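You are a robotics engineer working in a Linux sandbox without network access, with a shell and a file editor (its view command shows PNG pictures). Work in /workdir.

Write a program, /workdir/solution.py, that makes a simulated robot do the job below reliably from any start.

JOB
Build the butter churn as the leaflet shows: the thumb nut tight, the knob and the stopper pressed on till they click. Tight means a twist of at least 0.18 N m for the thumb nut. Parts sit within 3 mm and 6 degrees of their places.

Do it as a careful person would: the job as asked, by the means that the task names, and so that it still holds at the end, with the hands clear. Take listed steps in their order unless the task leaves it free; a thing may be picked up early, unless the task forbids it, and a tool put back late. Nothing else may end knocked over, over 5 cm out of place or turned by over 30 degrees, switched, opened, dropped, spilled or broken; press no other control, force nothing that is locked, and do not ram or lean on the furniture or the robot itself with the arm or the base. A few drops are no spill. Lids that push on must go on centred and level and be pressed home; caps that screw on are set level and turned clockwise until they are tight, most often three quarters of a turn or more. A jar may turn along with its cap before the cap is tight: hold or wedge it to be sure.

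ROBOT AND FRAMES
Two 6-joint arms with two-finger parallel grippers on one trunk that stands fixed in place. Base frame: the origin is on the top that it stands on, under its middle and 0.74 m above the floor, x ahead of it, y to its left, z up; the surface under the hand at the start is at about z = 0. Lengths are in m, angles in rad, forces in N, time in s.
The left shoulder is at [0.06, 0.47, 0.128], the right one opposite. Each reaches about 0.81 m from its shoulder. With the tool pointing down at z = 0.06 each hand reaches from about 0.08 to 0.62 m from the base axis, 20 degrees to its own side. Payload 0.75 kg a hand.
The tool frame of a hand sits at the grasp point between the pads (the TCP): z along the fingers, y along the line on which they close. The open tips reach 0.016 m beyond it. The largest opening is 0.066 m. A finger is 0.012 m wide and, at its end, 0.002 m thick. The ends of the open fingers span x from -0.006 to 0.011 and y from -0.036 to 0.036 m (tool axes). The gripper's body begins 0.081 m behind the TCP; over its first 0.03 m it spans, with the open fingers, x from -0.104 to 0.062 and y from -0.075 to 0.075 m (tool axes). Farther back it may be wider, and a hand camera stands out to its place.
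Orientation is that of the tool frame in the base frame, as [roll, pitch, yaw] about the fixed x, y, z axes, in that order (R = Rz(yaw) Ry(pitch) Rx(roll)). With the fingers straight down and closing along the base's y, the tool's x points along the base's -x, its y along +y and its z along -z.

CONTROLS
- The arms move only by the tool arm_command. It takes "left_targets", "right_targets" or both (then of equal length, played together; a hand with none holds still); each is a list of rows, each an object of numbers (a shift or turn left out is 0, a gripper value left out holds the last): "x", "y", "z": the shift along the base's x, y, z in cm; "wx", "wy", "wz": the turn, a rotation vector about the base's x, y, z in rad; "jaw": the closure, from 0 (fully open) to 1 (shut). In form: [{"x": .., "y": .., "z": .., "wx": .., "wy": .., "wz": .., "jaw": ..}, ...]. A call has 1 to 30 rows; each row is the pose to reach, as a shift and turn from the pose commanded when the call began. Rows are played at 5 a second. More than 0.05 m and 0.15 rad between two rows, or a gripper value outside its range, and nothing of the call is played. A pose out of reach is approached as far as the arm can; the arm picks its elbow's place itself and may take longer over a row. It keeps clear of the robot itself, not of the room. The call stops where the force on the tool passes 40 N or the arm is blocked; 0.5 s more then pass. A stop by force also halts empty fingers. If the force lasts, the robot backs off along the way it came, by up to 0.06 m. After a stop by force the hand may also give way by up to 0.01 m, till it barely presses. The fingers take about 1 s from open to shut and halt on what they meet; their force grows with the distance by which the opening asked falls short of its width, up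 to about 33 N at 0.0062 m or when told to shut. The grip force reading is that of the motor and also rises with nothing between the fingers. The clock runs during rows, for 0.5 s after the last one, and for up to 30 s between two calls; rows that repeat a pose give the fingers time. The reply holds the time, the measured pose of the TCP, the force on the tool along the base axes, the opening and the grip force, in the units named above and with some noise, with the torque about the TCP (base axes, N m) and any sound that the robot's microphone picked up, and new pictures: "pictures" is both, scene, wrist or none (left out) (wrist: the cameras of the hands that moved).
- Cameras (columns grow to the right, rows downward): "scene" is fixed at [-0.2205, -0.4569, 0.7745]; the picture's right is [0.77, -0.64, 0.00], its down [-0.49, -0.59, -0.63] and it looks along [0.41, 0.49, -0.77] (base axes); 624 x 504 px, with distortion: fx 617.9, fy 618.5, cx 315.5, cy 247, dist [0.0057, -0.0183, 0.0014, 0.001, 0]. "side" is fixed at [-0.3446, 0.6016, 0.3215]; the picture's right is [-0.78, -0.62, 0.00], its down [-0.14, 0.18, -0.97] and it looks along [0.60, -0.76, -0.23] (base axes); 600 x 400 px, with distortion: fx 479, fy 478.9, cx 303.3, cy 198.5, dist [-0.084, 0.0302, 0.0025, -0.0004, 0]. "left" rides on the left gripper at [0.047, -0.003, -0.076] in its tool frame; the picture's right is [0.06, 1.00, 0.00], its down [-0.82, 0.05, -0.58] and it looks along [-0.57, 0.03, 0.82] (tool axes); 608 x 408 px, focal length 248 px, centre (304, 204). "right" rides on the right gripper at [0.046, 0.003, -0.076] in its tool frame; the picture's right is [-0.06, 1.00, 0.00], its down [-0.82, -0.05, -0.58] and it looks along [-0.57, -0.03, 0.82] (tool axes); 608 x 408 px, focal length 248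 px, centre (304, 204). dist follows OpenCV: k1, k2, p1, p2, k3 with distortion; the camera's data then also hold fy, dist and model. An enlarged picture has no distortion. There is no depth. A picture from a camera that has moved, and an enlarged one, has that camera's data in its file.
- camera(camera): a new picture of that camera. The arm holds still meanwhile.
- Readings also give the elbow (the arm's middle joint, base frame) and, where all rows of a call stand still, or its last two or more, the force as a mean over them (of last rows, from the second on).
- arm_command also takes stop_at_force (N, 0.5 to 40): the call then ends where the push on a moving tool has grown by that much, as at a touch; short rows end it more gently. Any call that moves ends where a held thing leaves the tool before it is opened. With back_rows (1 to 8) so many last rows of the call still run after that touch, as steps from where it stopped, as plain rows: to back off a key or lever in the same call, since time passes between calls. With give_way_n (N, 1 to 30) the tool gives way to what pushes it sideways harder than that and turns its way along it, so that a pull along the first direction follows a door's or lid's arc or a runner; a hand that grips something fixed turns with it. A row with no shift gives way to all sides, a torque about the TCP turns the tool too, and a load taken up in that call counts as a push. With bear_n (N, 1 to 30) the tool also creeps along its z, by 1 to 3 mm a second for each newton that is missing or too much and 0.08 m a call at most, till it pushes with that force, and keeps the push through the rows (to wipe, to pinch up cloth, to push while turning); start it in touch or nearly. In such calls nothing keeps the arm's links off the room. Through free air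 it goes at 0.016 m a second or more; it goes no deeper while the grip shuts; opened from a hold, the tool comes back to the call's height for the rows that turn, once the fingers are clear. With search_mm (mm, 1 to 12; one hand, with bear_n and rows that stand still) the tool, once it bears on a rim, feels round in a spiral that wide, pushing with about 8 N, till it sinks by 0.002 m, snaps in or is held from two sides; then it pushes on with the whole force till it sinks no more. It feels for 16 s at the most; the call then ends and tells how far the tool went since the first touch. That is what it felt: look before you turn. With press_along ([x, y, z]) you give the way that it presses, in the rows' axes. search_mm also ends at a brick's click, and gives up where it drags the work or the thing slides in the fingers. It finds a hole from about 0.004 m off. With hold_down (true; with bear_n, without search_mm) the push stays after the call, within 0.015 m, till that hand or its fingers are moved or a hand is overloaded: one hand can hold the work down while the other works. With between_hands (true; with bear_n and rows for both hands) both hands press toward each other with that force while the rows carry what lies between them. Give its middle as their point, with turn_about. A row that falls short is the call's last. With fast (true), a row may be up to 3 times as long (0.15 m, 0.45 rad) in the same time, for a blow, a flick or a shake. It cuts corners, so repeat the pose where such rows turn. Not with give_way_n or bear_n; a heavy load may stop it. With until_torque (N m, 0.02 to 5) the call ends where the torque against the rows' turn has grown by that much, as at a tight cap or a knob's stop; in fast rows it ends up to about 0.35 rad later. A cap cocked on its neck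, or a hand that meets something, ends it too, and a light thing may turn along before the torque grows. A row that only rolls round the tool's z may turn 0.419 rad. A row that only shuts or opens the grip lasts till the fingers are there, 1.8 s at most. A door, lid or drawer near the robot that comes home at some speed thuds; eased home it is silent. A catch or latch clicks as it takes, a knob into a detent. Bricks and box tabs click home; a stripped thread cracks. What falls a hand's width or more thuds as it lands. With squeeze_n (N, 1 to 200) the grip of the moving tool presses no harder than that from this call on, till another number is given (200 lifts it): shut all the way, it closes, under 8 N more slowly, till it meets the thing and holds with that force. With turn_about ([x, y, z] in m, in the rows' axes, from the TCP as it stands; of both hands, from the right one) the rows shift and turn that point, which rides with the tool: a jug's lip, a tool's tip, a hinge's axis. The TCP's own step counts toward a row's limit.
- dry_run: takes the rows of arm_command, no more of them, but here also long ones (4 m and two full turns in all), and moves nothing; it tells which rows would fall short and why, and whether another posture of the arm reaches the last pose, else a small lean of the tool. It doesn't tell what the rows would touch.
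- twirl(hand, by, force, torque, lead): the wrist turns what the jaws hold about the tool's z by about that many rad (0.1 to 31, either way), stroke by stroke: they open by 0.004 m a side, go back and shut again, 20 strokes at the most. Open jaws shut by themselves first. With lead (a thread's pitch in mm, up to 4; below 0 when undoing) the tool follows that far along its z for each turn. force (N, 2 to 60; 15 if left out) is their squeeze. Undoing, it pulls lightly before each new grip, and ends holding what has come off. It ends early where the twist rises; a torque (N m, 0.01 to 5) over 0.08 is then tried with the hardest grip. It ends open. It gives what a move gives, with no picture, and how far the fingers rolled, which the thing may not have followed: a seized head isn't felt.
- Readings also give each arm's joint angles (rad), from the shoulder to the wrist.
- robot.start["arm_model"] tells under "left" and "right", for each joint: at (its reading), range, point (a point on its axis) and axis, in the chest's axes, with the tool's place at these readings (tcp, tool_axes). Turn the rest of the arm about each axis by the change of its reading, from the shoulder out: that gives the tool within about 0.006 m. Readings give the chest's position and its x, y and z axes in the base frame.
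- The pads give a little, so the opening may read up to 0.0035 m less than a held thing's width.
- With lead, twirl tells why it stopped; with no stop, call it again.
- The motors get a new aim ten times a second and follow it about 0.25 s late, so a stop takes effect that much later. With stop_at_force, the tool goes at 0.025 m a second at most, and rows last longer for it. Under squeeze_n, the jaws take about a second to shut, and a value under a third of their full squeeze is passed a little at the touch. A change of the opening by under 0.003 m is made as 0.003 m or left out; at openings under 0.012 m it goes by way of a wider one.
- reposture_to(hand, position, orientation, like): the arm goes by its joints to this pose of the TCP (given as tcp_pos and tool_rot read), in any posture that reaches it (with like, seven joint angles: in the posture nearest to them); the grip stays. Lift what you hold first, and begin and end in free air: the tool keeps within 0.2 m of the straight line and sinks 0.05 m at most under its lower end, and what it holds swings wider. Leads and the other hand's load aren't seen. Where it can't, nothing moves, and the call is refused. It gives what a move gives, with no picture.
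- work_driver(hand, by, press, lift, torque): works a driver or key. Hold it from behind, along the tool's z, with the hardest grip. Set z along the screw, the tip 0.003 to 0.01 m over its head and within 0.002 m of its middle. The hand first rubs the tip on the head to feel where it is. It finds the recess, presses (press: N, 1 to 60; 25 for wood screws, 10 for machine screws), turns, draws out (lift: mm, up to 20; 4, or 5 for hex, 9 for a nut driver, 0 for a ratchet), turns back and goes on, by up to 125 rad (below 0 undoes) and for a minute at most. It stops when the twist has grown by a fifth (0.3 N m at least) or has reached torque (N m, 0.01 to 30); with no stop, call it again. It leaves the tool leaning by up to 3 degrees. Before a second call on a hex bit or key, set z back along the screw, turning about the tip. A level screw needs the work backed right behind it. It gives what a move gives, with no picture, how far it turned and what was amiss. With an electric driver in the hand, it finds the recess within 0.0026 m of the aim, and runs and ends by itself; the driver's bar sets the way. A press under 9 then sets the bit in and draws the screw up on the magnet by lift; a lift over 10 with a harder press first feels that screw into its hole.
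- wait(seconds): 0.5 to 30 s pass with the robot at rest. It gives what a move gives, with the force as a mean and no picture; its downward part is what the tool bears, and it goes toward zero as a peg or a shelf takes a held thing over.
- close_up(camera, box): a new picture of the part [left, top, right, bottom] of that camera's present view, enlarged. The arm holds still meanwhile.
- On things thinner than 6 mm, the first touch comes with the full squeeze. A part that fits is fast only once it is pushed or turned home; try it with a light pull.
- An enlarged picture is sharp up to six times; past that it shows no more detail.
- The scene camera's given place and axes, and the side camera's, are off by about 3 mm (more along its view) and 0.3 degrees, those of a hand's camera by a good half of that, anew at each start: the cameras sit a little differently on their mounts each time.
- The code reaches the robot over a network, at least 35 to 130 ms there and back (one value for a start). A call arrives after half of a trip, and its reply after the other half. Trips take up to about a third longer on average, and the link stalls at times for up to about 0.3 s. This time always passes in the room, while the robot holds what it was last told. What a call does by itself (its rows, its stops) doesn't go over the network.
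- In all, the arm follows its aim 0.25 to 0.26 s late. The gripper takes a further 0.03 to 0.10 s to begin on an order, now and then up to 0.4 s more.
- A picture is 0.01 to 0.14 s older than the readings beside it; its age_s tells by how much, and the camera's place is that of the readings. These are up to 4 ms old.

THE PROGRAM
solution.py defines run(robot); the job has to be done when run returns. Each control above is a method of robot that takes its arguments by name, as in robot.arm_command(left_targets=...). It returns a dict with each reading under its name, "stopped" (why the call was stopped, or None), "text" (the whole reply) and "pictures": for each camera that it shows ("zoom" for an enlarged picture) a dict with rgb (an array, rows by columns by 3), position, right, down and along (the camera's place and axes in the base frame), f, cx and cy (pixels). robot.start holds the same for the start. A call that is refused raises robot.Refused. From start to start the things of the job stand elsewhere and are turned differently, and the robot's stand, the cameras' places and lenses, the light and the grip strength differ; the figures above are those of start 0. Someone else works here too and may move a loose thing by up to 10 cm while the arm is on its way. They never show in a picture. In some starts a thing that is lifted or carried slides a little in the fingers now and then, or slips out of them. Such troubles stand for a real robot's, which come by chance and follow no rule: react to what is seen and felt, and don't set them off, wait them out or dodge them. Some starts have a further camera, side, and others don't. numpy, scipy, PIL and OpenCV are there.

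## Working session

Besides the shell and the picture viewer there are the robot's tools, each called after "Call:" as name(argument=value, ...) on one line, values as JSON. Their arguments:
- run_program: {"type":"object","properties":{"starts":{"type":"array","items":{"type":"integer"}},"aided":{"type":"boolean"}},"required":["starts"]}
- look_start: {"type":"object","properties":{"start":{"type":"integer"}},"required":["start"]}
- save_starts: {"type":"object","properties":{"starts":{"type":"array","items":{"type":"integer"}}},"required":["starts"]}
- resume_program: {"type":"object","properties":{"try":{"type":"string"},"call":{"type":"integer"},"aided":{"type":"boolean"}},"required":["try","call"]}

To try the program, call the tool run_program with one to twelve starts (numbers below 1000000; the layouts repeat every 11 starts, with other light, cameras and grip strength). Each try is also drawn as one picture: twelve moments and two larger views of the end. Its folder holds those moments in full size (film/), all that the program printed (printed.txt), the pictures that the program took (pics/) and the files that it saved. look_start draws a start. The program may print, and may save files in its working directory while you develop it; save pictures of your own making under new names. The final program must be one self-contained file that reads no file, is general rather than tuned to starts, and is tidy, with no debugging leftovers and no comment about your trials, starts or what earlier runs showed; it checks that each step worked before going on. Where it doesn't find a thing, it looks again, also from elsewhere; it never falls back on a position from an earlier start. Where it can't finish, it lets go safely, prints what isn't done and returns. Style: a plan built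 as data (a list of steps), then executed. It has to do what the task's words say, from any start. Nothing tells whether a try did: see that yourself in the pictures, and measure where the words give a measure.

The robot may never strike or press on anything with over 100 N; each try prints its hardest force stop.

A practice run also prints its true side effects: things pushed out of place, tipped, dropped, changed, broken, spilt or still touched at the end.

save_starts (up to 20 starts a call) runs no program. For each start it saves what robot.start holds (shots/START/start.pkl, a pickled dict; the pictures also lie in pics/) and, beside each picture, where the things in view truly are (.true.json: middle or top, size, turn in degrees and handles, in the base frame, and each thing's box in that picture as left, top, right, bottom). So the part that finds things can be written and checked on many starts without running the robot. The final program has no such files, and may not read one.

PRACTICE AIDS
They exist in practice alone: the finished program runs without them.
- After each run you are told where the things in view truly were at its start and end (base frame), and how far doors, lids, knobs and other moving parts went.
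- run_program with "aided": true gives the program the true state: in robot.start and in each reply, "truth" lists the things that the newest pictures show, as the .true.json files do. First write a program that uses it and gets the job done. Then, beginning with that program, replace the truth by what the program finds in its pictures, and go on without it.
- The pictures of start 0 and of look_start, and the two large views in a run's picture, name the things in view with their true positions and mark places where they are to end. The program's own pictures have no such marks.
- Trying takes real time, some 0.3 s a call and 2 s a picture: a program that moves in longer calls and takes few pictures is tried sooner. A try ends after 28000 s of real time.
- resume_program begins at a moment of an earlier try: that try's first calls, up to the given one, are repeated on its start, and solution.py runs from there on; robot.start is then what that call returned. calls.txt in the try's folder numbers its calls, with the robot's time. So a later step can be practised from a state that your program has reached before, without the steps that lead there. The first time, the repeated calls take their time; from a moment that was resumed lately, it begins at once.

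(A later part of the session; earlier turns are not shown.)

```bash
cd /workdir && ls && wc -l src/*.py && cat src/a_head.py src/b_arm.py
```

```text
cal1.py
cal2.py
cal3.py
cal4.py
dev.py
explib.py
explink.py
fing.py
geo.py
pics
runs
sheet.py
shots
solution.py
src
start0
t1.py
t2.py
t3.py
t4.py
t5.py
v
   69 src/a_head.py
  205 src/b_arm.py
  122 src/c_shapes.py
   49 src/d_parts.py
  209 src/e_vision.py
  654 total
import numpy as np
import cv2
from scipy.spatial.transform import Rotation

MM = 1e-3
DEG = np.pi / 180
UP = np.array([0.0, 0.0, 1.0])


# ---------------------------------------------------------------- rigid motions

def turn(vector):
    return Rotation.from_rotvec(vector).as_matrix()


def turn_vector(matrix):
    return Rotation.from_matrix(matrix).as_rotvec()


def pose(position=(0, 0, 0), rotation=None):
    matrix = np.eye(4)
    matrix[:3, 3] = position
    if rotation is not None:
        matrix[:3, :3] = rotation
    return matrix


def inverse(matrix):
    return pose(-matrix[:3, :3].T @ matrix[:3, 3], matrix[:3, :3].T)


def apply(matrix, points):
    return np.asarray(points, float) @ matrix[:3, :3].T + matrix[:3, 3]


def shifted(matrix, shift):
    return pose(shift) @ matrix


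def spun(matrix, angle):
    return matrix @ pose(rotation=turn(UP * angle))


def unit(vector):
    return vector / (np.linalg.norm(vector, axis=-1, keepdims=True) + 1e-12)


def wrap(angle, period=2 * np.pi):
    return (angle + period / 2) % period - period / 2


def swing(source, goal):
    """The shortest rotation that takes one direction to another."""
    axis = np.cross(source, goal)
    return turn(unit(axis) * np.arctan2(np.linalg.norm(axis), source @ goal))


def heading(matrix):
    return np.arctan2(matrix[1, 0], matrix[0, 0])


def upright(matrix, pivot):
    """The same pose, tipped about one of its points till its z axis is vertical."""
    return pose(apply(matrix, pivot), swing(matrix[:3, 2], UP) @ matrix[:3, :3]) @ pose(-pivot)


def hand_rotation(yaw, lean=0.0):
    """Fingers down, turned about the vertical and leant about the line on which they close."""
    return turn(UP * yaw) @ turn([0, lean, 0]) @ np.diag([-1.0, 1.0, -1.0])


# ---------------------------------------------------------------- arms

JOINTS = [0, 1, 3, 4, 5, 6]
HALF_DEADBAND = np.array([3.5, 17.0, 5.0, 4.0, 5.5, 6.0]) * 1e-3
WAIST_LIMIT = 1.315
WIDEST = 66 * MM


class Setback(Exception):
    """A step didn't go as it should; it may be tried again."""


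class Link:
    """The robot with its newest readings."""

    def __init__(self, robot):
        self.robot, self.reading = robot, robot.start

    def call(self, name, **arguments):
        try:
            reply = getattr(self.robot, name)(**arguments)
        except self.robot.Refused as refusal:
            raise Setback(f"{name} was refused: {refusal}") from None
        if "left_tcp_pos" in reply:
            self.reading = reply
        return reply


class Chain:
    """Kinematics of one arm."""

    def __init__(self, start, side):
        model = start["arm_model"][side]
        chest = pose(start["chest position"], Rotation.from_matrix(np.array(start["chest axes"]).T).as_matrix())
        self.zero = np.array(model["at"])[JOINTS]
        self.limits = np.array(model["range"])[JOINTS]
        self.limits[0, 1] = WAIST_LIMIT
        self.points = apply(chest, np.array(model["point"])[JOINTS])
        self.axes = unit(np.array(model["axis"])[JOINTS] @ chest[:3, :3].T)
        self.tool = chest @ pose(model["tcp"], Rotation.from_matrix(np.array(model["tool_axes"]).T).as_matrix())

    def forward(self, joints, jacobian=False):
        turns = turn(self.axes * (joints - self.zero)[:, None])
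        carried, axes, points = np.eye(4), np.zeros((6, 3)), np.zeros((6, 3))
        for j, (point, rotation) in enumerate(zip(self.points, turns)):
            axes[j], points[j] = carried[:3, :3] @ self.axes[j], apply(carried, point)
            carried = carried @ pose(point - rotation @ point, rotation)
        tool = carried @ self.tool
        return (tool, np.vstack([np.cross(axes, tool[:3, 3] - points).T, axes.T])) if jacobian else tool

    def solve(self, goal, joints):
        """Joint angles near the given ones that reach the goal, or None."""
        joints = np.array(joints, float)
        for _ in range(40):
            tool, jacobian = self.forward(joints, True)
            error = np.r_[goal[:3, 3] - tool[:3, 3], turn_vector(goal[:3, :3] @ tool[:3, :3].T)]
            if np.abs(error).max() < 1e-5:
                return joints
            step = np.linalg.solve(jacobian.T @ jacobian + 1e-7 * np.eye(6), jacobian.T @ error)
            joints += step * min(1.0, 0.4 / np.abs(step).max())
        return None

    def upright_posture(self, goal):
        """Joint angles with the elbow up and the wrist bent down that come near the goal."""
        joints = np.array([1.0, 0.1, 2.0, 0.0, 1.0, 0.0])
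        joints[5] = heading(inverse(self.forward(joints)) @ goal) * np.sign(self.axes[5] @ self.tool[:3, 2])
        return joints


class Arm:
    """Moves one arm. Its true joint angles are the read ones plus offsets. Each joint's command leads its goal
    by that joint's friction band, whose middle and width are learnt on the way."""

    def __init__(self, link, side):
        self.link, self.side = link, side
        self.chain = Chain(link.robot.start, side)
        self.offsets = np.zeros(6)
        self.band = np.stack([np.zeros(6), HALF_DEADBAND], 1)
        self.band_doubt = np.array([np.diag([0.01, 0.25 * half]) ** 2 for half in HALF_DEADBAND])
        self.joints = self.command = self.read_joints()

    def read(self, name):
        return self.link.reading[f"{self.side}_{name}"]

    def read_joints(self):
        """The joint angles, made finer by the tool's read pose."""
        joints = np.array(self.read("joint angles"))[JOINTS]
        finer = self.chain.solve(pose(self.read("tcp_pos"), Rotation.from_euler("xyz", self.read("tool_rot")).as_matrix()), joints)
        return joints if finer is None or np.abs(finer - joints).max() > 0.004 else finer

    def call(self, name, **arguments):
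        reply = self.link.call(name, **arguments)
        self.joints = self.read_joints()
        return reply

    @property
    def pose(self):
        return self.chain.forward(self.joints + self.offsets)

    @property
    def opening(self):
        return self.read("grip_width")

    def solve(self, goal, near=None, margin=0.0):
        """Read joint angles that truly bring the tool to the goal, or None."""
        joints = self.chain.solve(goal, self.chain.upright_posture(goal) if near is None else near + self.offsets)
        if joints is None:
            return None
        joints = joints - self.offsets
        if near is None:
            joints = wrap(joints)
        low, high = self.chain.limits.T
        return joints if ((joints > low + margin) & (joints < high - margin)).all() else None

    def rows(self, commands, jaw=None):
        origin = self.chain.forward(self.command)
        rows = []
        for command in commands:
            goal = self.chain.forward(command)
            values = np.r_[100 * (goal[:3, 3] - origin[:3, 3]), turn_vector(goal[:3, :3] @ origin[:3, :3].T)]
            rows.append(dict(zip(("x", "y", "z", "wx", "wy", "wz"), values.tolist())))
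            if jaw is not None:
                rows[-1]["jaw"] = float(jaw)
        return rows

    def send(self, commands, opening=None, **options):
        """Plays joint commands; tells whether they were played to their end."""
        jaw = None if opening is None else np.clip(1 - opening / WIDEST, 0, 1)
        reply = self.call("arm_command", **{f"{self.side}_targets": self.rows(commands, jaw)}, **options)
        if reply["stopped"] or "out of reach" in reply["text"] or "bear_n" in options:
            self.forget_command()
        else:
            self.command = np.array(commands[-1])
        return not reply["stopped"] and "out of reach" not in reply["text"]

    def forget_command(self):
        self.command = self.joints
        self.band[:, 0] = 0
        self.band_doubt[:, 0, 0] += 0.015 ** 2

    def follow(self, path, opening=None, learn=True, **options):
        """Goes through a list of read joint angles."""
        steps = np.diff(np.vstack([self.joints, path]), axis=0)
        travel = np.abs(steps).sum(0)
        signs = np.sign(steps) * (travel > 1.0e-3)
        commands = np.array(path) + self.band[:, 0] + self.band[:, 1] * signs
        for first in range(0, len(commands), 30):
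            if not self.send(commands[first:first + 30], opening, **options):
                return False
        if learn:
            self.learn_band(signs[-1], travel)
        return True

    def learn_band(self, signs, travel):
        lead = self.command - self.joints
        for j in np.flatnonzero(signs):
            doubt = self.band_doubt[j]
            doubt += np.diag([0.001 + 0.02 * min(travel.max(), 0.4), 0.0003 + 0.002 * min(travel[j], 0.4)]) ** 2
            row = np.array([1.0, signs[j]])
            gain = doubt @ row / (row @ doubt @ row + 0.0018 ** 2)
            self.band[j] += gain * (lead[j] - row @ self.band[j])
            doubt -= np.outer(gain, row @ doubt)
        self.band[:, 1] = np.clip(self.band[:, 1], 0.3 * HALF_DEADBAND, 2.0 * HALF_DEADBAND)

    @staticmethod
    def shares(length, ease=True):
        """How far along each row lies, on a way that is so many full rows long."""
        count = int(np.ceil(max(length, 1e-3)))
        shares = np.arange(1, count + 1) / count
        return np.r_[0.3 / count, shares[:-1], 1 - 0.3 / count, 1] if ease else shares

    def line(self, goal, stride, joints=None):
        """Joint angles along the straight line to a pose."""
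        joints = self.joints if joints is None else joints
        origin = self.chain.forward(joints + self.offsets)
        shift = goal[:3, 3] - origin[:3, 3]
        spin = turn_vector(goal[:3, :3] @ origin[:3, :3].T)
        length = max(np.linalg.norm(shift) / stride, np.linalg.norm(spin) / 0.06)
        path = []
        for share in self.shares(length, np.linalg.norm(shift) > 12 * MM):
            joints = self.solve(pose(origin[:3, 3] + share * shift, turn(share * spin) @ origin[:3, :3]), joints, -0.005)
            if joints is None:
                raise Setback(f"the {self.side} arm can't reach {np.round(goal[:3, 3], 3)}")
            path.append(joints)
        return path

    def arc(self, start, end):
        """Joint angles along the way on which all joints turn evenly."""
        jacobians = [self.chain.forward(start + share * (end - start), True)[1] for share in (0, 0.5, 1)]
        speeds = np.abs(np.linalg.norm((np.array(jacobians) @ (end - start)).reshape(3, 2, 3), axis=2)).max(0)
        return [start + share * (end - start) for share in self.shares(max(speeds[0] / 0.03, speeds[1] / 0.11))]

    def permits(self, path):
        """Whether the robot itself finds the whole path within reach."""
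        rows = self.rows(path[(len(path) - 1) % 3::3][-30:])
        return "every row is in reach" in self.link.call("dry_run", **{f"{self.side}_targets": rows})["text"]

    def move(self, goal, stride=20 * MM, **options):
        if not self.follow(self.line(goal, stride), **options):
            raise Setback(f"the {self.side} arm was stopped: {self.link.reading['stopped']}")

    def grip(self, opening, squeeze=None):
        self.send([self.command] * 2, opening, **({} if squeeze is None else {"squeeze_n": squeeze}))
```

```bash
cd /workdir && cat src/c_shapes.py src/d_parts.py
```

```text
# ---------------------------------------------------------------- shapes (in mm, foot at z = 0)

def hexagon(across_flats):
    angles = np.arange(6) * 60 * DEG + 30 * DEG
    return np.stack([np.cos(angles), np.sin(angles)], 1) * across_flats / np.sqrt(3)


def bar(start, end, width, angle=0.0):
    corners = np.array([[start, -width / 2], [end, -width / 2], [end, width / 2], [start, width / 2]])
    return corners @ turn(UP * angle)[:2, :2].T


def disc(radius, x=0.0, y=0.0):
    angles = np.arange(24) * 15 * DEG
    return np.stack([x + radius * np.cos(angles), y + radius * np.sin(angles)], 1)


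class Shape:
    """A turned body, given by its outline in (radius, height), with upright prisms added and cut out.
    face holds the height and the radii of the circles by which it is best picked out from above; colour its
    ranges of hue, saturation and value; period the angle after which it repeats, if it isn't round."""

    GRID = 0.1 * MM

    def __init__(self, outline, face, colour=None, prisms=(), holes=(), period=None):
        self.outline = np.array(outline, float) * MM
        self.prisms = [(np.array(p) * MM, low * MM, high * MM) for p, low, high in prisms]
        self.holes = [(np.array(p) * MM, low * MM, high * MM) for p, low, high in holes]
        self.face, self.face_radii = UP * face[0] * MM, np.array(face[1:]) * MM
        self.colour, self.period = colour, period
        self.height = max([self.outline[:, 1].max()] + [high for _, _, high in self.prisms])
        self.radius = max([self.outline[:, 0].max()] + [np.linalg.norm(p, axis=1).max() for p, _, _ in self.prisms])
        section = np.zeros((int(self.height / self.GRID) + 8, int(self.radius / self.GRID) + 8), np.uint8)
        cv2.fillPoly(section, [np.round(self.outline / self.GRID + [0, 3]).astype(np.int32)], 1)
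        self.section = cv2.erode(section, np.ones((5, 5), np.uint8)).astype(bool)
        self.spacing = float(np.clip(self.radius / 22, 0.5 * MM, 2 * MM))
        self.creases = self.find_creases()

    @staticmethod
    def stroke(start, end, spacing):
        count = max(1, round(np.linalg.norm(end - start) / spacing))
        shares = (np.arange(count)[:, None] + 0.5) / count
        return np.hstack([start + shares * (end - start), np.tile(unit(end - start), (count, 1))])

    def find_creases(self):
        """Points and directions along all the sharp edges."""
        runs = unit(np.roll(self.outline, -1, 0) - self.outline)
        edges = []
        for (radius, z), out, back in zip(self.outline, runs, np.roll(runs, 1, 0)):
            if radius > 0 and back[0] * out[1] - back[1] * out[0] > np.sin(20 * DEG):
                angles = np.linspace(0, 2 * np.pi, max(48, int(2 * np.pi * radius / self.spacing)), endpoint=False)
                c, s = np.cos(angles), np.sin(angles)
                edges.append(np.stack([radius * c, radius * s, z + 0 * c, -s, c, 0 * c], 1))
        for corners, low, high in self.prisms + self.holes:
            for a, b in zip(corners, np.roll(corners, -1, 0)):
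                edges += [self.stroke(np.r_[a, z], np.r_[b, z], min(self.spacing, 0.7 * MM)) for z in (low, high)]
                if len(corners) <= 6:
                    edges.append(self.stroke(np.r_[a, low], np.r_[a, high], max(self.spacing, (high - low) / 30)))
        edges = np.vstack(edges)
        return edges[~self.contains(edges[:, :3])]

    def contours(self, eye):
        """Points and directions along the lines where the turned body curves out of sight."""
        edges = [np.zeros((0, 6))]
        for a, b in zip(self.outline, np.roll(self.outline, -1, 0)):
            outward, upward = unit(np.array([b[1] - a[1], a[0] - b[0]]))
            if outward < 0.3:
                continue
            cosine = (outward * a[0] - upward * (eye[2] - a[1])) / (outward * np.hypot(*eye[:2]) + 1e-12)
            if abs(cosine) < 1:
                for angle in np.arctan2(eye[1], eye[0]) + np.array([-1, 1]) * np.arccos(cosine):
                    ends = [np.array([r * np.cos(angle), r * np.sin(angle), z]) for r, z in (a, b)]
                    edges.append(self.stroke(*ends, self.spacing / max(0.3, np.hypot(*unit(eye)[:2]))))
        return np.vstack(edges)

    @staticmethod
    def in_prism(points, corners, low, high, margin):
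        sides = np.roll(corners, -1, 0) - corners
        normals = unit(np.stack([sides[:, 1], -sides[:, 0]], 1))
        inside = (points[:, 2] > low - margin) & (points[:, 2] < high + margin)
        inside[inside] = (points[inside, :2] @ normals.T < (corners * normals).sum(1) + margin).all(1)
        return inside

    def contains(self, points):
        radii = np.hypot(points[:, 0], points[:, 1])
        near = (radii < self.radius) & (points[:, 2] > 0) & (points[:, 2] < self.height)
        points = points[near]
        inside = self.section[(points[:, 2] / self.GRID + 3.5).astype(int), (radii[near] / self.GRID + 0.5).astype(int)]
        for prism in self.prisms:
            inside |= self.in_prism(points, *prism, -0.15 * MM)
        for hole in self.holes:
            inside &= ~self.in_prism(points, *hole, 0.15 * MM)
        near[near] = inside
        return near

    def hides(self, points, eye):
        """Which of the points this body hides from the eye, both in its own frame."""
        rays = unit(eye - points)
        rise = np.where(np.abs(rays[:, 2]) < 0.05, 0.05, rays[:, 2])
        ends = np.sort((np.array([0, self.height]) - points[:, 2:]) / rise[:, None], 1)
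        closest = -(points[:, :2] * rays[:, :2]).sum(1) / ((rays[:, :2] ** 2).sum(1) + 1e-9)
        chord = self.radius / (np.hypot(rays[:, 0], rays[:, 1]) + 1e-9)
        first = np.maximum(np.maximum(ends[:, 0], closest - chord), 0)
        last = np.maximum(np.minimum(ends[:, 1], closest + chord), first)
        depths = first[:, None] + (last - first)[:, None] * np.linspace(0.02, 1, 70) ** 1.6
        probes = points[:, None] + depths[..., None] * rays[:, None]
        return self.contains(probes.reshape(-1, 3)).reshape(len(points), -1).any(1)

    def edges(self, eye):
        edges = np.vstack([self.creases, self.contours(eye)])
        return edges[~self.hides(edges[:, :3], eye)]

    def likeness(self, rgb):
        """Which of these colours could be this body's."""
        hue, saturation, value = np.moveaxis(cv2.cvtColor(np.float32(rgb) / 255, cv2.COLOR_RGB2HSV), -1, 0)
        if self.colour is None:
            return np.ones_like(hue)
        (first, last), (palest, fullest), (darkest, brightest) = self.colour
        return np.float32(((hue - first) % 360 <= last - first) & (saturation >= palest) & (saturation <= fullest)
                          & (value >= darkest) & (value <= brightest))


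def ring(bore, radius, height, outer=0.6, inner=0.5):
    return [(bore + inner, 0), (radius - outer, 0), (radius, outer), (radius, height - outer), (radius - outer, height),
            (bore + inner, height), (bore, height - inner), (bore, inner)]


GREY = ((0, 360), (0, 0.25), (0.15, 1))
SHAPES = {
    "pot": Shape([(0, 0), (70, 0), (70, 11.5), (67, 14.5), (52, 14.5), (52, 110), (52.25, 115.6), (50.1, 115.6),
                  (50.1, 18), (10.6, 18), (10.6, 36), (6.2, 36), (5.2, 35), (5.2, 18), (0, 18)], (115.6, 52.25, 50.1)),
    "shaft": Shape([(0, 18), (10, 18), (10, 22), (3, 22), (3, 153), (2, 154), (0, 154)], (22, 10), GREY,
                   [(hexagon(12), 22, 125), (hexagon(8), 125, 136)], period=60 * DEG),
    "dasher": Shape([(0, 0), (13.1, 0), (13.1, 23), (12.1, 24), (0, 24)], (23.5, 13, 6.7), ((22, 52), (0.15, 0.68), (0.2, 1)),
                    [(bar(12, 37, 5.5, k * 60 * DEG), 0, 12.5) for k in range(6)], [(hexagon(12.8), 0, 24)], 60 * DEG),
    "spacer": Shape(ring(7.3, 12, 14), (14, 11.9, 7.4), ((190, 245), (0.28, 1), (0.08, 1))),
    "lid": Shape([(10.4, 0), (47, 0), (49, 2), (49, 9), (56, 9), (56, 15), (54, 17), (17, 17), (17, 26.8), (15.8, 28),
                  (11.4, 28), (10.4, 27)], (15, 56), ((8, 36), (0.3, 0.9), (0.12, 1)),
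                 holes=[(disc(9.2, 34.6), 0, 17)], period=360 * DEG),
    "bush": Shape([(7.3, 0), (8.9, 0), (9.9, 1), (9.9, 12), (15, 12), (15, 19.4), (14.4, 20), (7.3, 20)], (20, 15, 7.3),
                  ((0, 360), (0, 0.25), (0.3, 1))),
    "stopper": Shape([(0, 0), (7, 0), (8.5, 1.5), (8.5, 10), (12, 10), (12, 22.5), (10.5, 24), (0, 24)], (22.5, 12),
                     ((100, 150), (0.33, 1), (0.08, 1))),
    "crank": Shape([(0, 0), (11, 0), (11, 11.4), (10.4, 12), (0, 12)], (12, 11, 4.5), ((-15, 14), (0.42, 1), (0.12, 1)),
                   [([(7, -7.5), (62, -7.5), (65, -4.5), (65, 4.5), (62, 7.5), (7, 7.5), (6.9, 0)], 2, 10),
                    (disc(3, 57.5), 10, 23.5)], [(hexagon(8.6), 0, 12)], 360 * DEG),
    "washer": Shape(ring(3.5, 11, 3, 0.5), (2.7, 11, 3.7), GREY),
    "nut": Shape([(3.3, 0), (7.6, 0), (7.6, 4), (14.4, 4), (14.4, 15), (3.3, 15)], (15, 14.4, 3.3),
                 ((32, 58), (0.5, 1), (0.15, 1))),
    "knob": Shape([(0, 0), (8.6, 0), (8.6, 7.5), (11.5, 23), (10.6, 30), (8.3, 34), (0, 34)], (27, 11.2),
                  ((0, 360), (0, 0.4), (0, 0.38))),
}


class Fingers:
    """The two fingers at an opening, in the tool's frame: their outline and its sharp stretches."""

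    OUTLINE = np.array([(8.3, 0, 16), (-1.3, 0, 16), (-30, 7, -72), (0, 90, -80), (23, 60, -40), (23, 30, -40),
                        (16.5, 21, -26), (8.3, 1.8, 16)]) * MM
    LINES = np.array([[(8.3, 0, 15.9), (-1.3, 0, 15.9)], [(-1.3, 0, 16), (-22.8, 5.3, -50)],
                      [(8.3, 1.8, 16), (14.5, 15.7, -15)]]) * MM
    face = np.zeros(3)

    def __init__(self, opening):
        self.outlines = [(self.OUTLINE + [0, opening / 2, 0]) * [1, side, 1] for side in (1, -1)]
        self.lines = np.vstack([(self.LINES + [0, opening / 2, 0]) * [1, side, 1] for side in (1, -1)])

    def edges(self, eye):
        return np.vstack([Shape.stroke(start, end, 0.7 * MM) for start, end in self.lines])
```

```bash
cd /workdir && cat src/e_vision.py; cat dev.py sheet.py geo.py explink.py t5.py
```

```text
# ---------------------------------------------------------------- pictures

class View:
    """A picture with its camera; things are given by their poses in the camera's frame."""

    def __init__(self, picture):
        self.rgb = picture["rgb"]
        axes = np.stack([picture["right"], picture["down"], picture["along"]], 1)
        self.given = pose(picture["position"], Rotation.from_matrix(axes).as_matrix())
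        self.focal = np.array([picture["f"], picture.get("fy", picture["f"])])
        self.centre = np.array([picture["cx"], picture["cy"]]) - 0.5
        self.distortion = np.array(picture.get("dist", np.zeros(5)), float)
        self.size = np.array(self.rgb.shape[1::-1])
        self.free = np.ones(self.rgb.shape[:2], np.uint8)
        self.image = 16 * np.sqrt(self.rgb.astype(np.float32) + 4)
        self.tensor = gradient_tensor(self.image, 0.9)
        self.faint = max(0.7, 2.0 * float(np.sqrt(np.median(self.tensor[..., 0] + self.tensor[..., 2]))))

    def project(self, points):
        flat = points[..., :2] / np.maximum(points[..., 2:], 1e-3)
        if self.distortion.any():
            k1, k2, p1, p2, k3 = self.distortion[:5]
            x, y = np.clip(flat[..., 0], -1.5, 1.5), np.clip(flat[..., 1], -1.5, 1.5)
            r2 = x * x + y * y
            radial = 1 + r2 * (k1 + r2 * (k2 + r2 * k3))
            flat = np.stack([x * radial + 2 * p1 * x * y + p2 * (r2 + 2 * x * x),
                             y * radial + p1 * (r2 + 2 * y * y) + 2 * p2 * x * y], -1)
        return flat * self.focal + self.centre

    def cover(self, outlines):
        """Leaves out what lies behind these outlines."""
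        polygons = [np.round(self.project(outline)).astype(np.int32) for outline in outlines]
        for polygon in polygons:
            cv2.fillPoly(self.free, [polygon], 0)
        cv2.polylines(self.free, polygons, True, 0, int(4 + self.focal[0] / 120))

    def shows(self, pixels):
        inside = ((pixels > 2) & (pixels < self.size - 3)).all(-1)
        cells = np.clip(np.round(pixels), 0, self.size - 1).astype(int)
        return inside & (self.free[cells[..., 1], cells[..., 0]] > 0)

    def sample(self, layer, pixels):
        pixels = pixels.astype(np.float32)
        return cv2.remap(layer, pixels[..., 0], pixels[..., 1], cv2.INTER_LINEAR, borderMode=cv2.BORDER_REPLICATE)

    def edge_strength(self, pixels, normals):
        """The contrast across lines with these normals, less the contrast along them."""
        xx, xy, yy = np.moveaxis(self.sample(self.tensor, pixels), -1, 0)
        across = normals[..., 0] ** 2 * xx + 2 * normals[..., 0] * normals[..., 1] * xy + normals[..., 1] ** 2 * yy
        return np.sqrt(np.maximum(across - 3 * (xx + yy - across), 0))


def gradient_tensor(image, blur):
    smooth = cv2.GaussianBlur(image, (0, 0), blur)
    dx, dy = (cv2.Scharr(smooth, cv2.CV_32F, *order) / 32 for order in ((1, 0), (0, 1)))
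    return np.stack([(dx * dx).mean(-1), (dx * dy).mean(-1), (dy * dy).mean(-1)], -1)


def visible_edges(shape, placed, blinds=()):
    """The edges of a shape that the camera can see past the blinds, a list of (shape, pose)."""
    edges = shape.edges(inverse(placed)[:3, 3])
    for blind, where in blinds:
        if len(edges):
            edges = edges[~blind.hides(apply(inverse(where) @ placed, edges[:, :3]), inverse(where)[:3, 3])]
    return edges


def trace(view, edges, placed):
    """Pixels and normals of the edges in a view, and which of them it shows."""
    points = apply(placed, edges[:, :3])
    pixels = view.project(points)
    along = view.project(points + 1e-4 * edges[:, 3:] @ placed[:3, :3].T) - pixels
    length = np.linalg.norm(along, axis=1) * points[:, 2] / view.focal[0] / 1e-4
    return pixels, unit(along[:, ::-1] * [1, -1]), view.shows(pixels) & (length > 0.15) & (points[:, 2] > 0.01)


def edge_matches(view, edges, placed, pivot, reach):
    """For each edge point the picture's edges along its normal, and how it moves with the pose's six freedoms."""
    pixels, normals, shown = trace(view, edges, placed)
    pixels, normals, points = pixels[shown], normals[shown], edges[shown, :3]
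    if len(points) < 8:
        return None
    offsets = np.arange(-np.ceil(reach), np.ceil(reach) + 0.1, 0.5)
    probes = pixels[:, None] + offsets[:, None] * normals[:, None]
    strength = view.edge_strength(probes, normals[:, None]) * view.shows(probes)
    before, middle, after = strength[:, :-2], strength[:, 1:-1], strength[:, 2:]
    peaks = np.where((middle > before) & (middle >= after), middle, 0)
    peaks *= peaks > 0.25 * cv2.dilate(peaks, np.ones((1, 9), np.uint8))
    best = np.argsort(-peaks, 1)[:, :5]
    places = offsets[1:-1] + 0.25 * (before - after) / np.minimum(before - 2 * middle + after, -1e-6)
    peaks, places = np.take_along_axis(peaks, best, 1), np.take_along_axis(places, best, 1)
    moves = [np.tile(axis, (len(points), 1)) for axis in np.eye(3)] + [np.cross(axis, points - pivot) for axis in np.eye(3)]
    slopes = [((view.project(apply(placed, points + 1e-5 * move)) - pixels) * normals).sum(1) / 1e-5 for move in moves]
    return np.where(peaks > 0, places, 0), peaks ** 2 / (peaks ** 2 + view.faint ** 2), np.stack(slopes, 1)


class Fit:
    """A pose, the share of the shape's visible edges that the picture bears out, and their number."""

    def __init__(self, placed, score=0.0, count=0):
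        self.pose, self.score, self.count = placed, score, count


def refine(view, shape, guess, doubt, reach=4.0, blinds=(), prior=None, pivot=None):
    """Moves a shape till its edges lie on the picture's. doubt holds the spreads (x, y, z and three turns about
    the pivot) by which it may differ from the prior pose; reach is how many pixels off the guess may be."""
    prior = guess if prior is None else prior
    pivot = shape.face if pivot is None else pivot
    stiffness = np.diag(1 / np.square(doubt))
    millimetre = MM * view.focal[0] / max(apply(guess, pivot)[2], 0.02)
    finest = max(0.7, 0.1 * millimetre)
    placed = guess
    for lap, spreads in enumerate((np.geomspace(max(reach / 2, 1.7 * finest), 1.7 * finest, 8),
                                   finest * np.array([1.7, 1.4, 1.2, 1.2]), [finest] * 4)):
        if lap < 2:
            edges = visible_edges(shape, placed, blinds)
        matches = edge_matches(view, edges, placed, pivot, 2.5 * spreads[0] + 1)
        if matches is None:
            return Fit(guess)
        places, strengths, slopes = matches
        back = inverse(placed) @ prior
        pull = np.r_[apply(back, pivot) - pivot, turn_vector(back[:3, :3])]
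        step = np.zeros(6)
        for spread in spreads:
            weights = strengths * np.exp(-0.5 * ((places - (slopes @ step)[:, None]) / spread) ** 2)
            score = float(weights.max(1).mean())
            weights *= strengths / (weights.sum(1, keepdims=True) + 0.15)
            weights *= min(1.0, 80 / len(places)) / (spread ** 2 + (0.25 * millimetre) ** 2)
            step = np.linalg.solve(slopes.T @ (weights.sum(1)[:, None] * slopes) + stiffness,
                                   slopes.T @ (weights * places).sum(1) + stiffness @ pull)
        placed = placed @ pose(pivot + step[:3], turn(step[3:])) @ pose(-pivot)
    return Fit(placed, score, len(places))


def face_matches(view, shape, guess, span, slack, keep):
    """Looks over the plane of a shape's face for its circles and colour, up to span from the guess and slack
    nearer or farther; gives the likeliest poses."""
    middle, radius = apply(guess, shape.face), shape.face_radii[0]
    distance = np.linalg.norm(middle)
    cell = max(min(radius / 22, 0.8 * MM), 0.7 * distance / view.focal[0], span / 280)
    steps = int(slack / distance * radius / cell + 0.5)
    scales = 1 + np.arange(-steps, steps + 1) * cell / radius
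    border, half = int(radius * scales[-1] / cell) + 2, int(span / cell)
    ticks = np.arange(-half - border, half + border + 1) * cell
    pixels = view.project(apply(guess, np.stack([*np.meshgrid(ticks, ticks), np.zeros((len(ticks),) * 2)], -1) + shape.face))
    image = view.sample(cv2.GaussianBlur(view.image, (0, 0), max(0.3, 0.4 * cell * view.focal[0] / distance)), pixels)
    shown = cv2.erode(np.float32(view.shows(pixels)), np.ones((3, 3), np.uint8))
    xx, xy, yy = np.moveaxis(gradient_tensor(image, 0.8), -1, 0)
    width = 2 * half + 1
    scores = np.zeros((len(scales), width, width), np.float32)
    for angle in np.arange(18) * 10 * DEG:
        across = np.cos(angle) ** 2 * xx + np.sin(2 * angle) * xy + np.sin(angle) ** 2 * yy
        layer = np.sqrt(np.maximum(across - 3 * (xx + yy - across), 0))
        layer = np.float32(shown * layer / (layer + 2.5 * view.faint) + 0.12 * (1 - shown))
        spokes = np.outer(np.r_[shape.face_radii, -shape.face_radii], [np.cos(angle), np.sin(angle)]) / cell
        for score, scale in zip(scores, scales):
            for column, row in np.round(spokes * scale).astype(int) + border:
                score += layer[row:row + width, column:column + width]
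    band = np.zeros((2 * border + 1,) * 2, np.float32)
    cv2.circle(band, (border, border), int(0.8 * radius / cell), 1.0, 1)
    likeness = cv2.filter2D(shown * shape.likeness(image ** 2 / 256 - 4) + 0.5 * (1 - shown), -1, band / band.sum())
    scores *= 0.1 + likeness[border:-border, border:-border]
    found = []
    for _ in range(keep):
        index, row, column = np.unravel_index(scores.argmax(), scores.shape)
        seen = apply(guess, shape.face + [(column - half) * cell, (row - half) * cell, 0])
        found.append((shifted(guess, seen / scales[index] - middle), shifted(guess, seen - middle)))
        gap = 3 if span < 30 * MM else int(min(radius, 8 * MM) / cell)
        scores[:, max(row - gap, 0):row + gap + 1, max(column - gap, 0):column + gap + 1] = 0
    return found


def best_turn(view, shape, placed, span, blinds=()):
    """Turns a shape about its axis to where its edges lie best on the picture's."""
    step = min(2 * DEG, max(1.2 * DEG, 0.6 * MM / shape.radius))
    scores, angles = [], np.arange(-span, span + 1e-6, step)
    for index, angle in enumerate(angles):
        if index % 12 == 0:
            edges = visible_edges(shape, spun(placed, angle + 6 * step), blinds)
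            edges = edges[(np.abs((edges[:, :2] * edges[:, 3:5]).sum(1)) > 1e-6) | (np.abs(edges[:, 5]) > 0.99)]
        pixels, normals, shown = trace(view, edges, spun(placed, angle))
        probes = pixels[:, None] + np.arange(-1.5, 2)[:, None] * normals[:, None]
        strength = view.edge_strength(probes, normals[:, None]).max(1)[shown] if len(edges) else np.zeros(0)
        scores.append((strength / (strength + 2 * view.faint)).sum() / (len(strength) + 20))
    return spun(placed, angles[np.argmax(scores)])


def colour_share(view, shape, placed):
    """How much of what shows of a shape's face has its colour."""
    pixels = view.project(apply(placed, np.c_[disc(0.8 * shape.face_radii[0]), np.zeros(24)] + shape.face))
    shown = view.shows(pixels)
    return shape.likeness(view.sample(view.rgb, pixels[None]))[0, shown].sum() / max(shown.sum(), 6)


def locate(view, shape, guess, span, slack, tilt, spin=0.0, blinds=(), keep=3):
    """Fits of a shape up to span beside the guess, slack above or below it, tilt and spin away, the best first."""
    starts = face_matches(view, shape, guess, span, slack, keep) + [(guess, guess)] * (span < 30 * MM)
    doubt = [span / 2, span / 2, slack / 2, tilt, tilt, 0.1]
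    fits = []
    for start, prior in starts:
        if colour_share(view, shape, start) < 0.4:
            continue
        if spin and shape.period:
            start = best_turn(view, shape, start, min(spin, shape.period / 2), blinds)
            prior = pose(prior[:3, 3], start[:3, :3])
        fits.append(refine(view, shape, start, doubt, 5 + 2 * view.focal[0] * tilt * shape.height / start[2, 3], blinds, prior))
    return sorted(fits, key=lambda fit: -fit.score)
import pickle,glob,time,sys
for f in ('src/a_head.py','src/b_arm.py','src/c_shapes.py','src/d_parts.py','src/e_vision.py','geo.py'): exec(open('/workdir/'+f).read())
from sheet import *
np.set_printoptions(suppress=True,linewidth=200,precision=3)
I4=np.eye(4)
NAMES={'churn pot':'pot','churn shaft':'shaft','wooden dasher':'dasher','blue spacer':'spacer','churn lid':'lid','white bush':'bush','red crank':'crank','steel washer':'washer','green stopper':'stopper','thumb nut':'nut','black knob':'knob'}
def true_pose(t):
    n=NAMES[t['name']]; T=pose([*t['centre'][:2],t['foot_top_z'][0]],turn(UP*t['yaw']*DEG))
    if n=='crank': T=T@pose([-0.027,0,0])
    if n in('dasher','shaft'): T=T@pose(rotation=turn(UP*30*DEG))
    return T

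def rp(r,s): return pose(r[s+'_tcp_pos'],Rotation.from_euler('xyz',r[s+'_tool_rot']).as_matrix())
def truths(r):
    T={}
    for t in r['truth']:
        if t['name'] in NAMES: T.setdefault(NAMES[t['name']],[]).append(true_pose(t))
    return T
import pickle,numpy as np,cv2,sys
def sheet(I,name,cols=3,size=(608,408)):
    I=[cv2.putText(cv2.resize(np.ascontiguousarray(i[...,::-1]),size,interpolation=cv2.INTER_AREA),t,(5,20),0,0.6,(0,255,255),2) for t,i in I]
    while len(I)%cols: I.append(I[0]*0)
    cv2.imwrite(f'/workdir/v/{name}.png',np.vstack([np.hstack(I[i:i+cols]) for i in range(0,len(I),cols)]))
def load(run):
    import glob
    return pickle.load(open(glob.glob(f'/workdir/runs/{run:03d}_*')[0]+'/log.pkl','rb'))
def overlay(view,shape,placed,blinds=(),img=None,col=(0,255,0),k=1):
    img=cv2.resize(view.rgb,None,fx=k,fy=k,interpolation=cv2.INTER_CUBIC) if img is None else img
    px,n,sh=trace(view,visible_edges(shape,placed,blinds),placed)
    for p in px[sh]: cv2.circle(img,tuple(np.round(((p+.5)*k-.5)*16).astype(int).tolist()),9,col,-1,cv2.LINE_AA,4)
    return img


import pickle,time
LOG=[]
_call=Link.call
def _logged(s,name,**kw):
    r=_call(s,name,**kw)
    LOG.append(dict(name=name,kw=kw,r=r,reading={k:v for k,v in s.reading.items() if k not in('pictures','arm_model')}))
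    return r
Link.call=_logged
exec(open('dev.py').read())
for st in (3,6,7,8,9):
    L=pickle.load(open(f'runs/009_start{st}/log.pkl','rb')); r0=L[0]['r']; T={}
    for e in L:
        if 'truth' in e['r']:
            for n,W in truths(e['r']).items():
                if len(W)>len(T.get(n,[])): T[n]=W
    for e in L[1:]:
        if e['name'] not in('camera','close_up') or e['kw']['camera']=='scene': continue
        s=e['kw']['camera']; rr=e['reading']
        if abs(rr[s+'_tcp_pos'][0]-0.15)>.02 and rr[s+'_tcp_pos'][1]<-.1 or s=='left' and rr[s+'_tcp_pos'][0]>.2: continue
        v=View(r0['pictures'][s]); g=inverse(v.given)@rp(r0,s); mount=refine(v,Fingers(.066),g,[.002]*3+[.004]*3,reach=16).pose
        v=View(list(e['r']['pictures'].values())[0]); v.cover([apply(mount,o) for o in Fingers(.066).outlines]); cam=rp(rr,s)@inverse(mount); t0=time.time()
        print(st,s,e['name'][:3],end=': ')
        for n in (('dasher','lid','stopper') if s=='left' else ('pot',) if rr[s+'_tcp_pos'][1]>-.1 else ('nut','bush','spacer','knob','crank','washer','shaft')):
            S=SHAPES[n]; g=inverse(cam)@pose([.18,rr[s+'_tcp_pos'][1],T[n][0][2,3]])
            fs=locate(v,S,g,.18,.015,.05,np.pi,keep=5)
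            ok=[min(np.linalg.norm(apply(cam@f.pose,S.face)-apply(W,S.face)) for W in T[n])<.035 for f in fs]
            print(n,' '.join(f"{f.score:.2f}{'*' if o else ''}/{f.count}" for f,o in list(zip(fs,ok))[:3 if n in('dasher','shaft','washer') else 2]),end=' | ')
        print(round(time.time()-t0,1))
```

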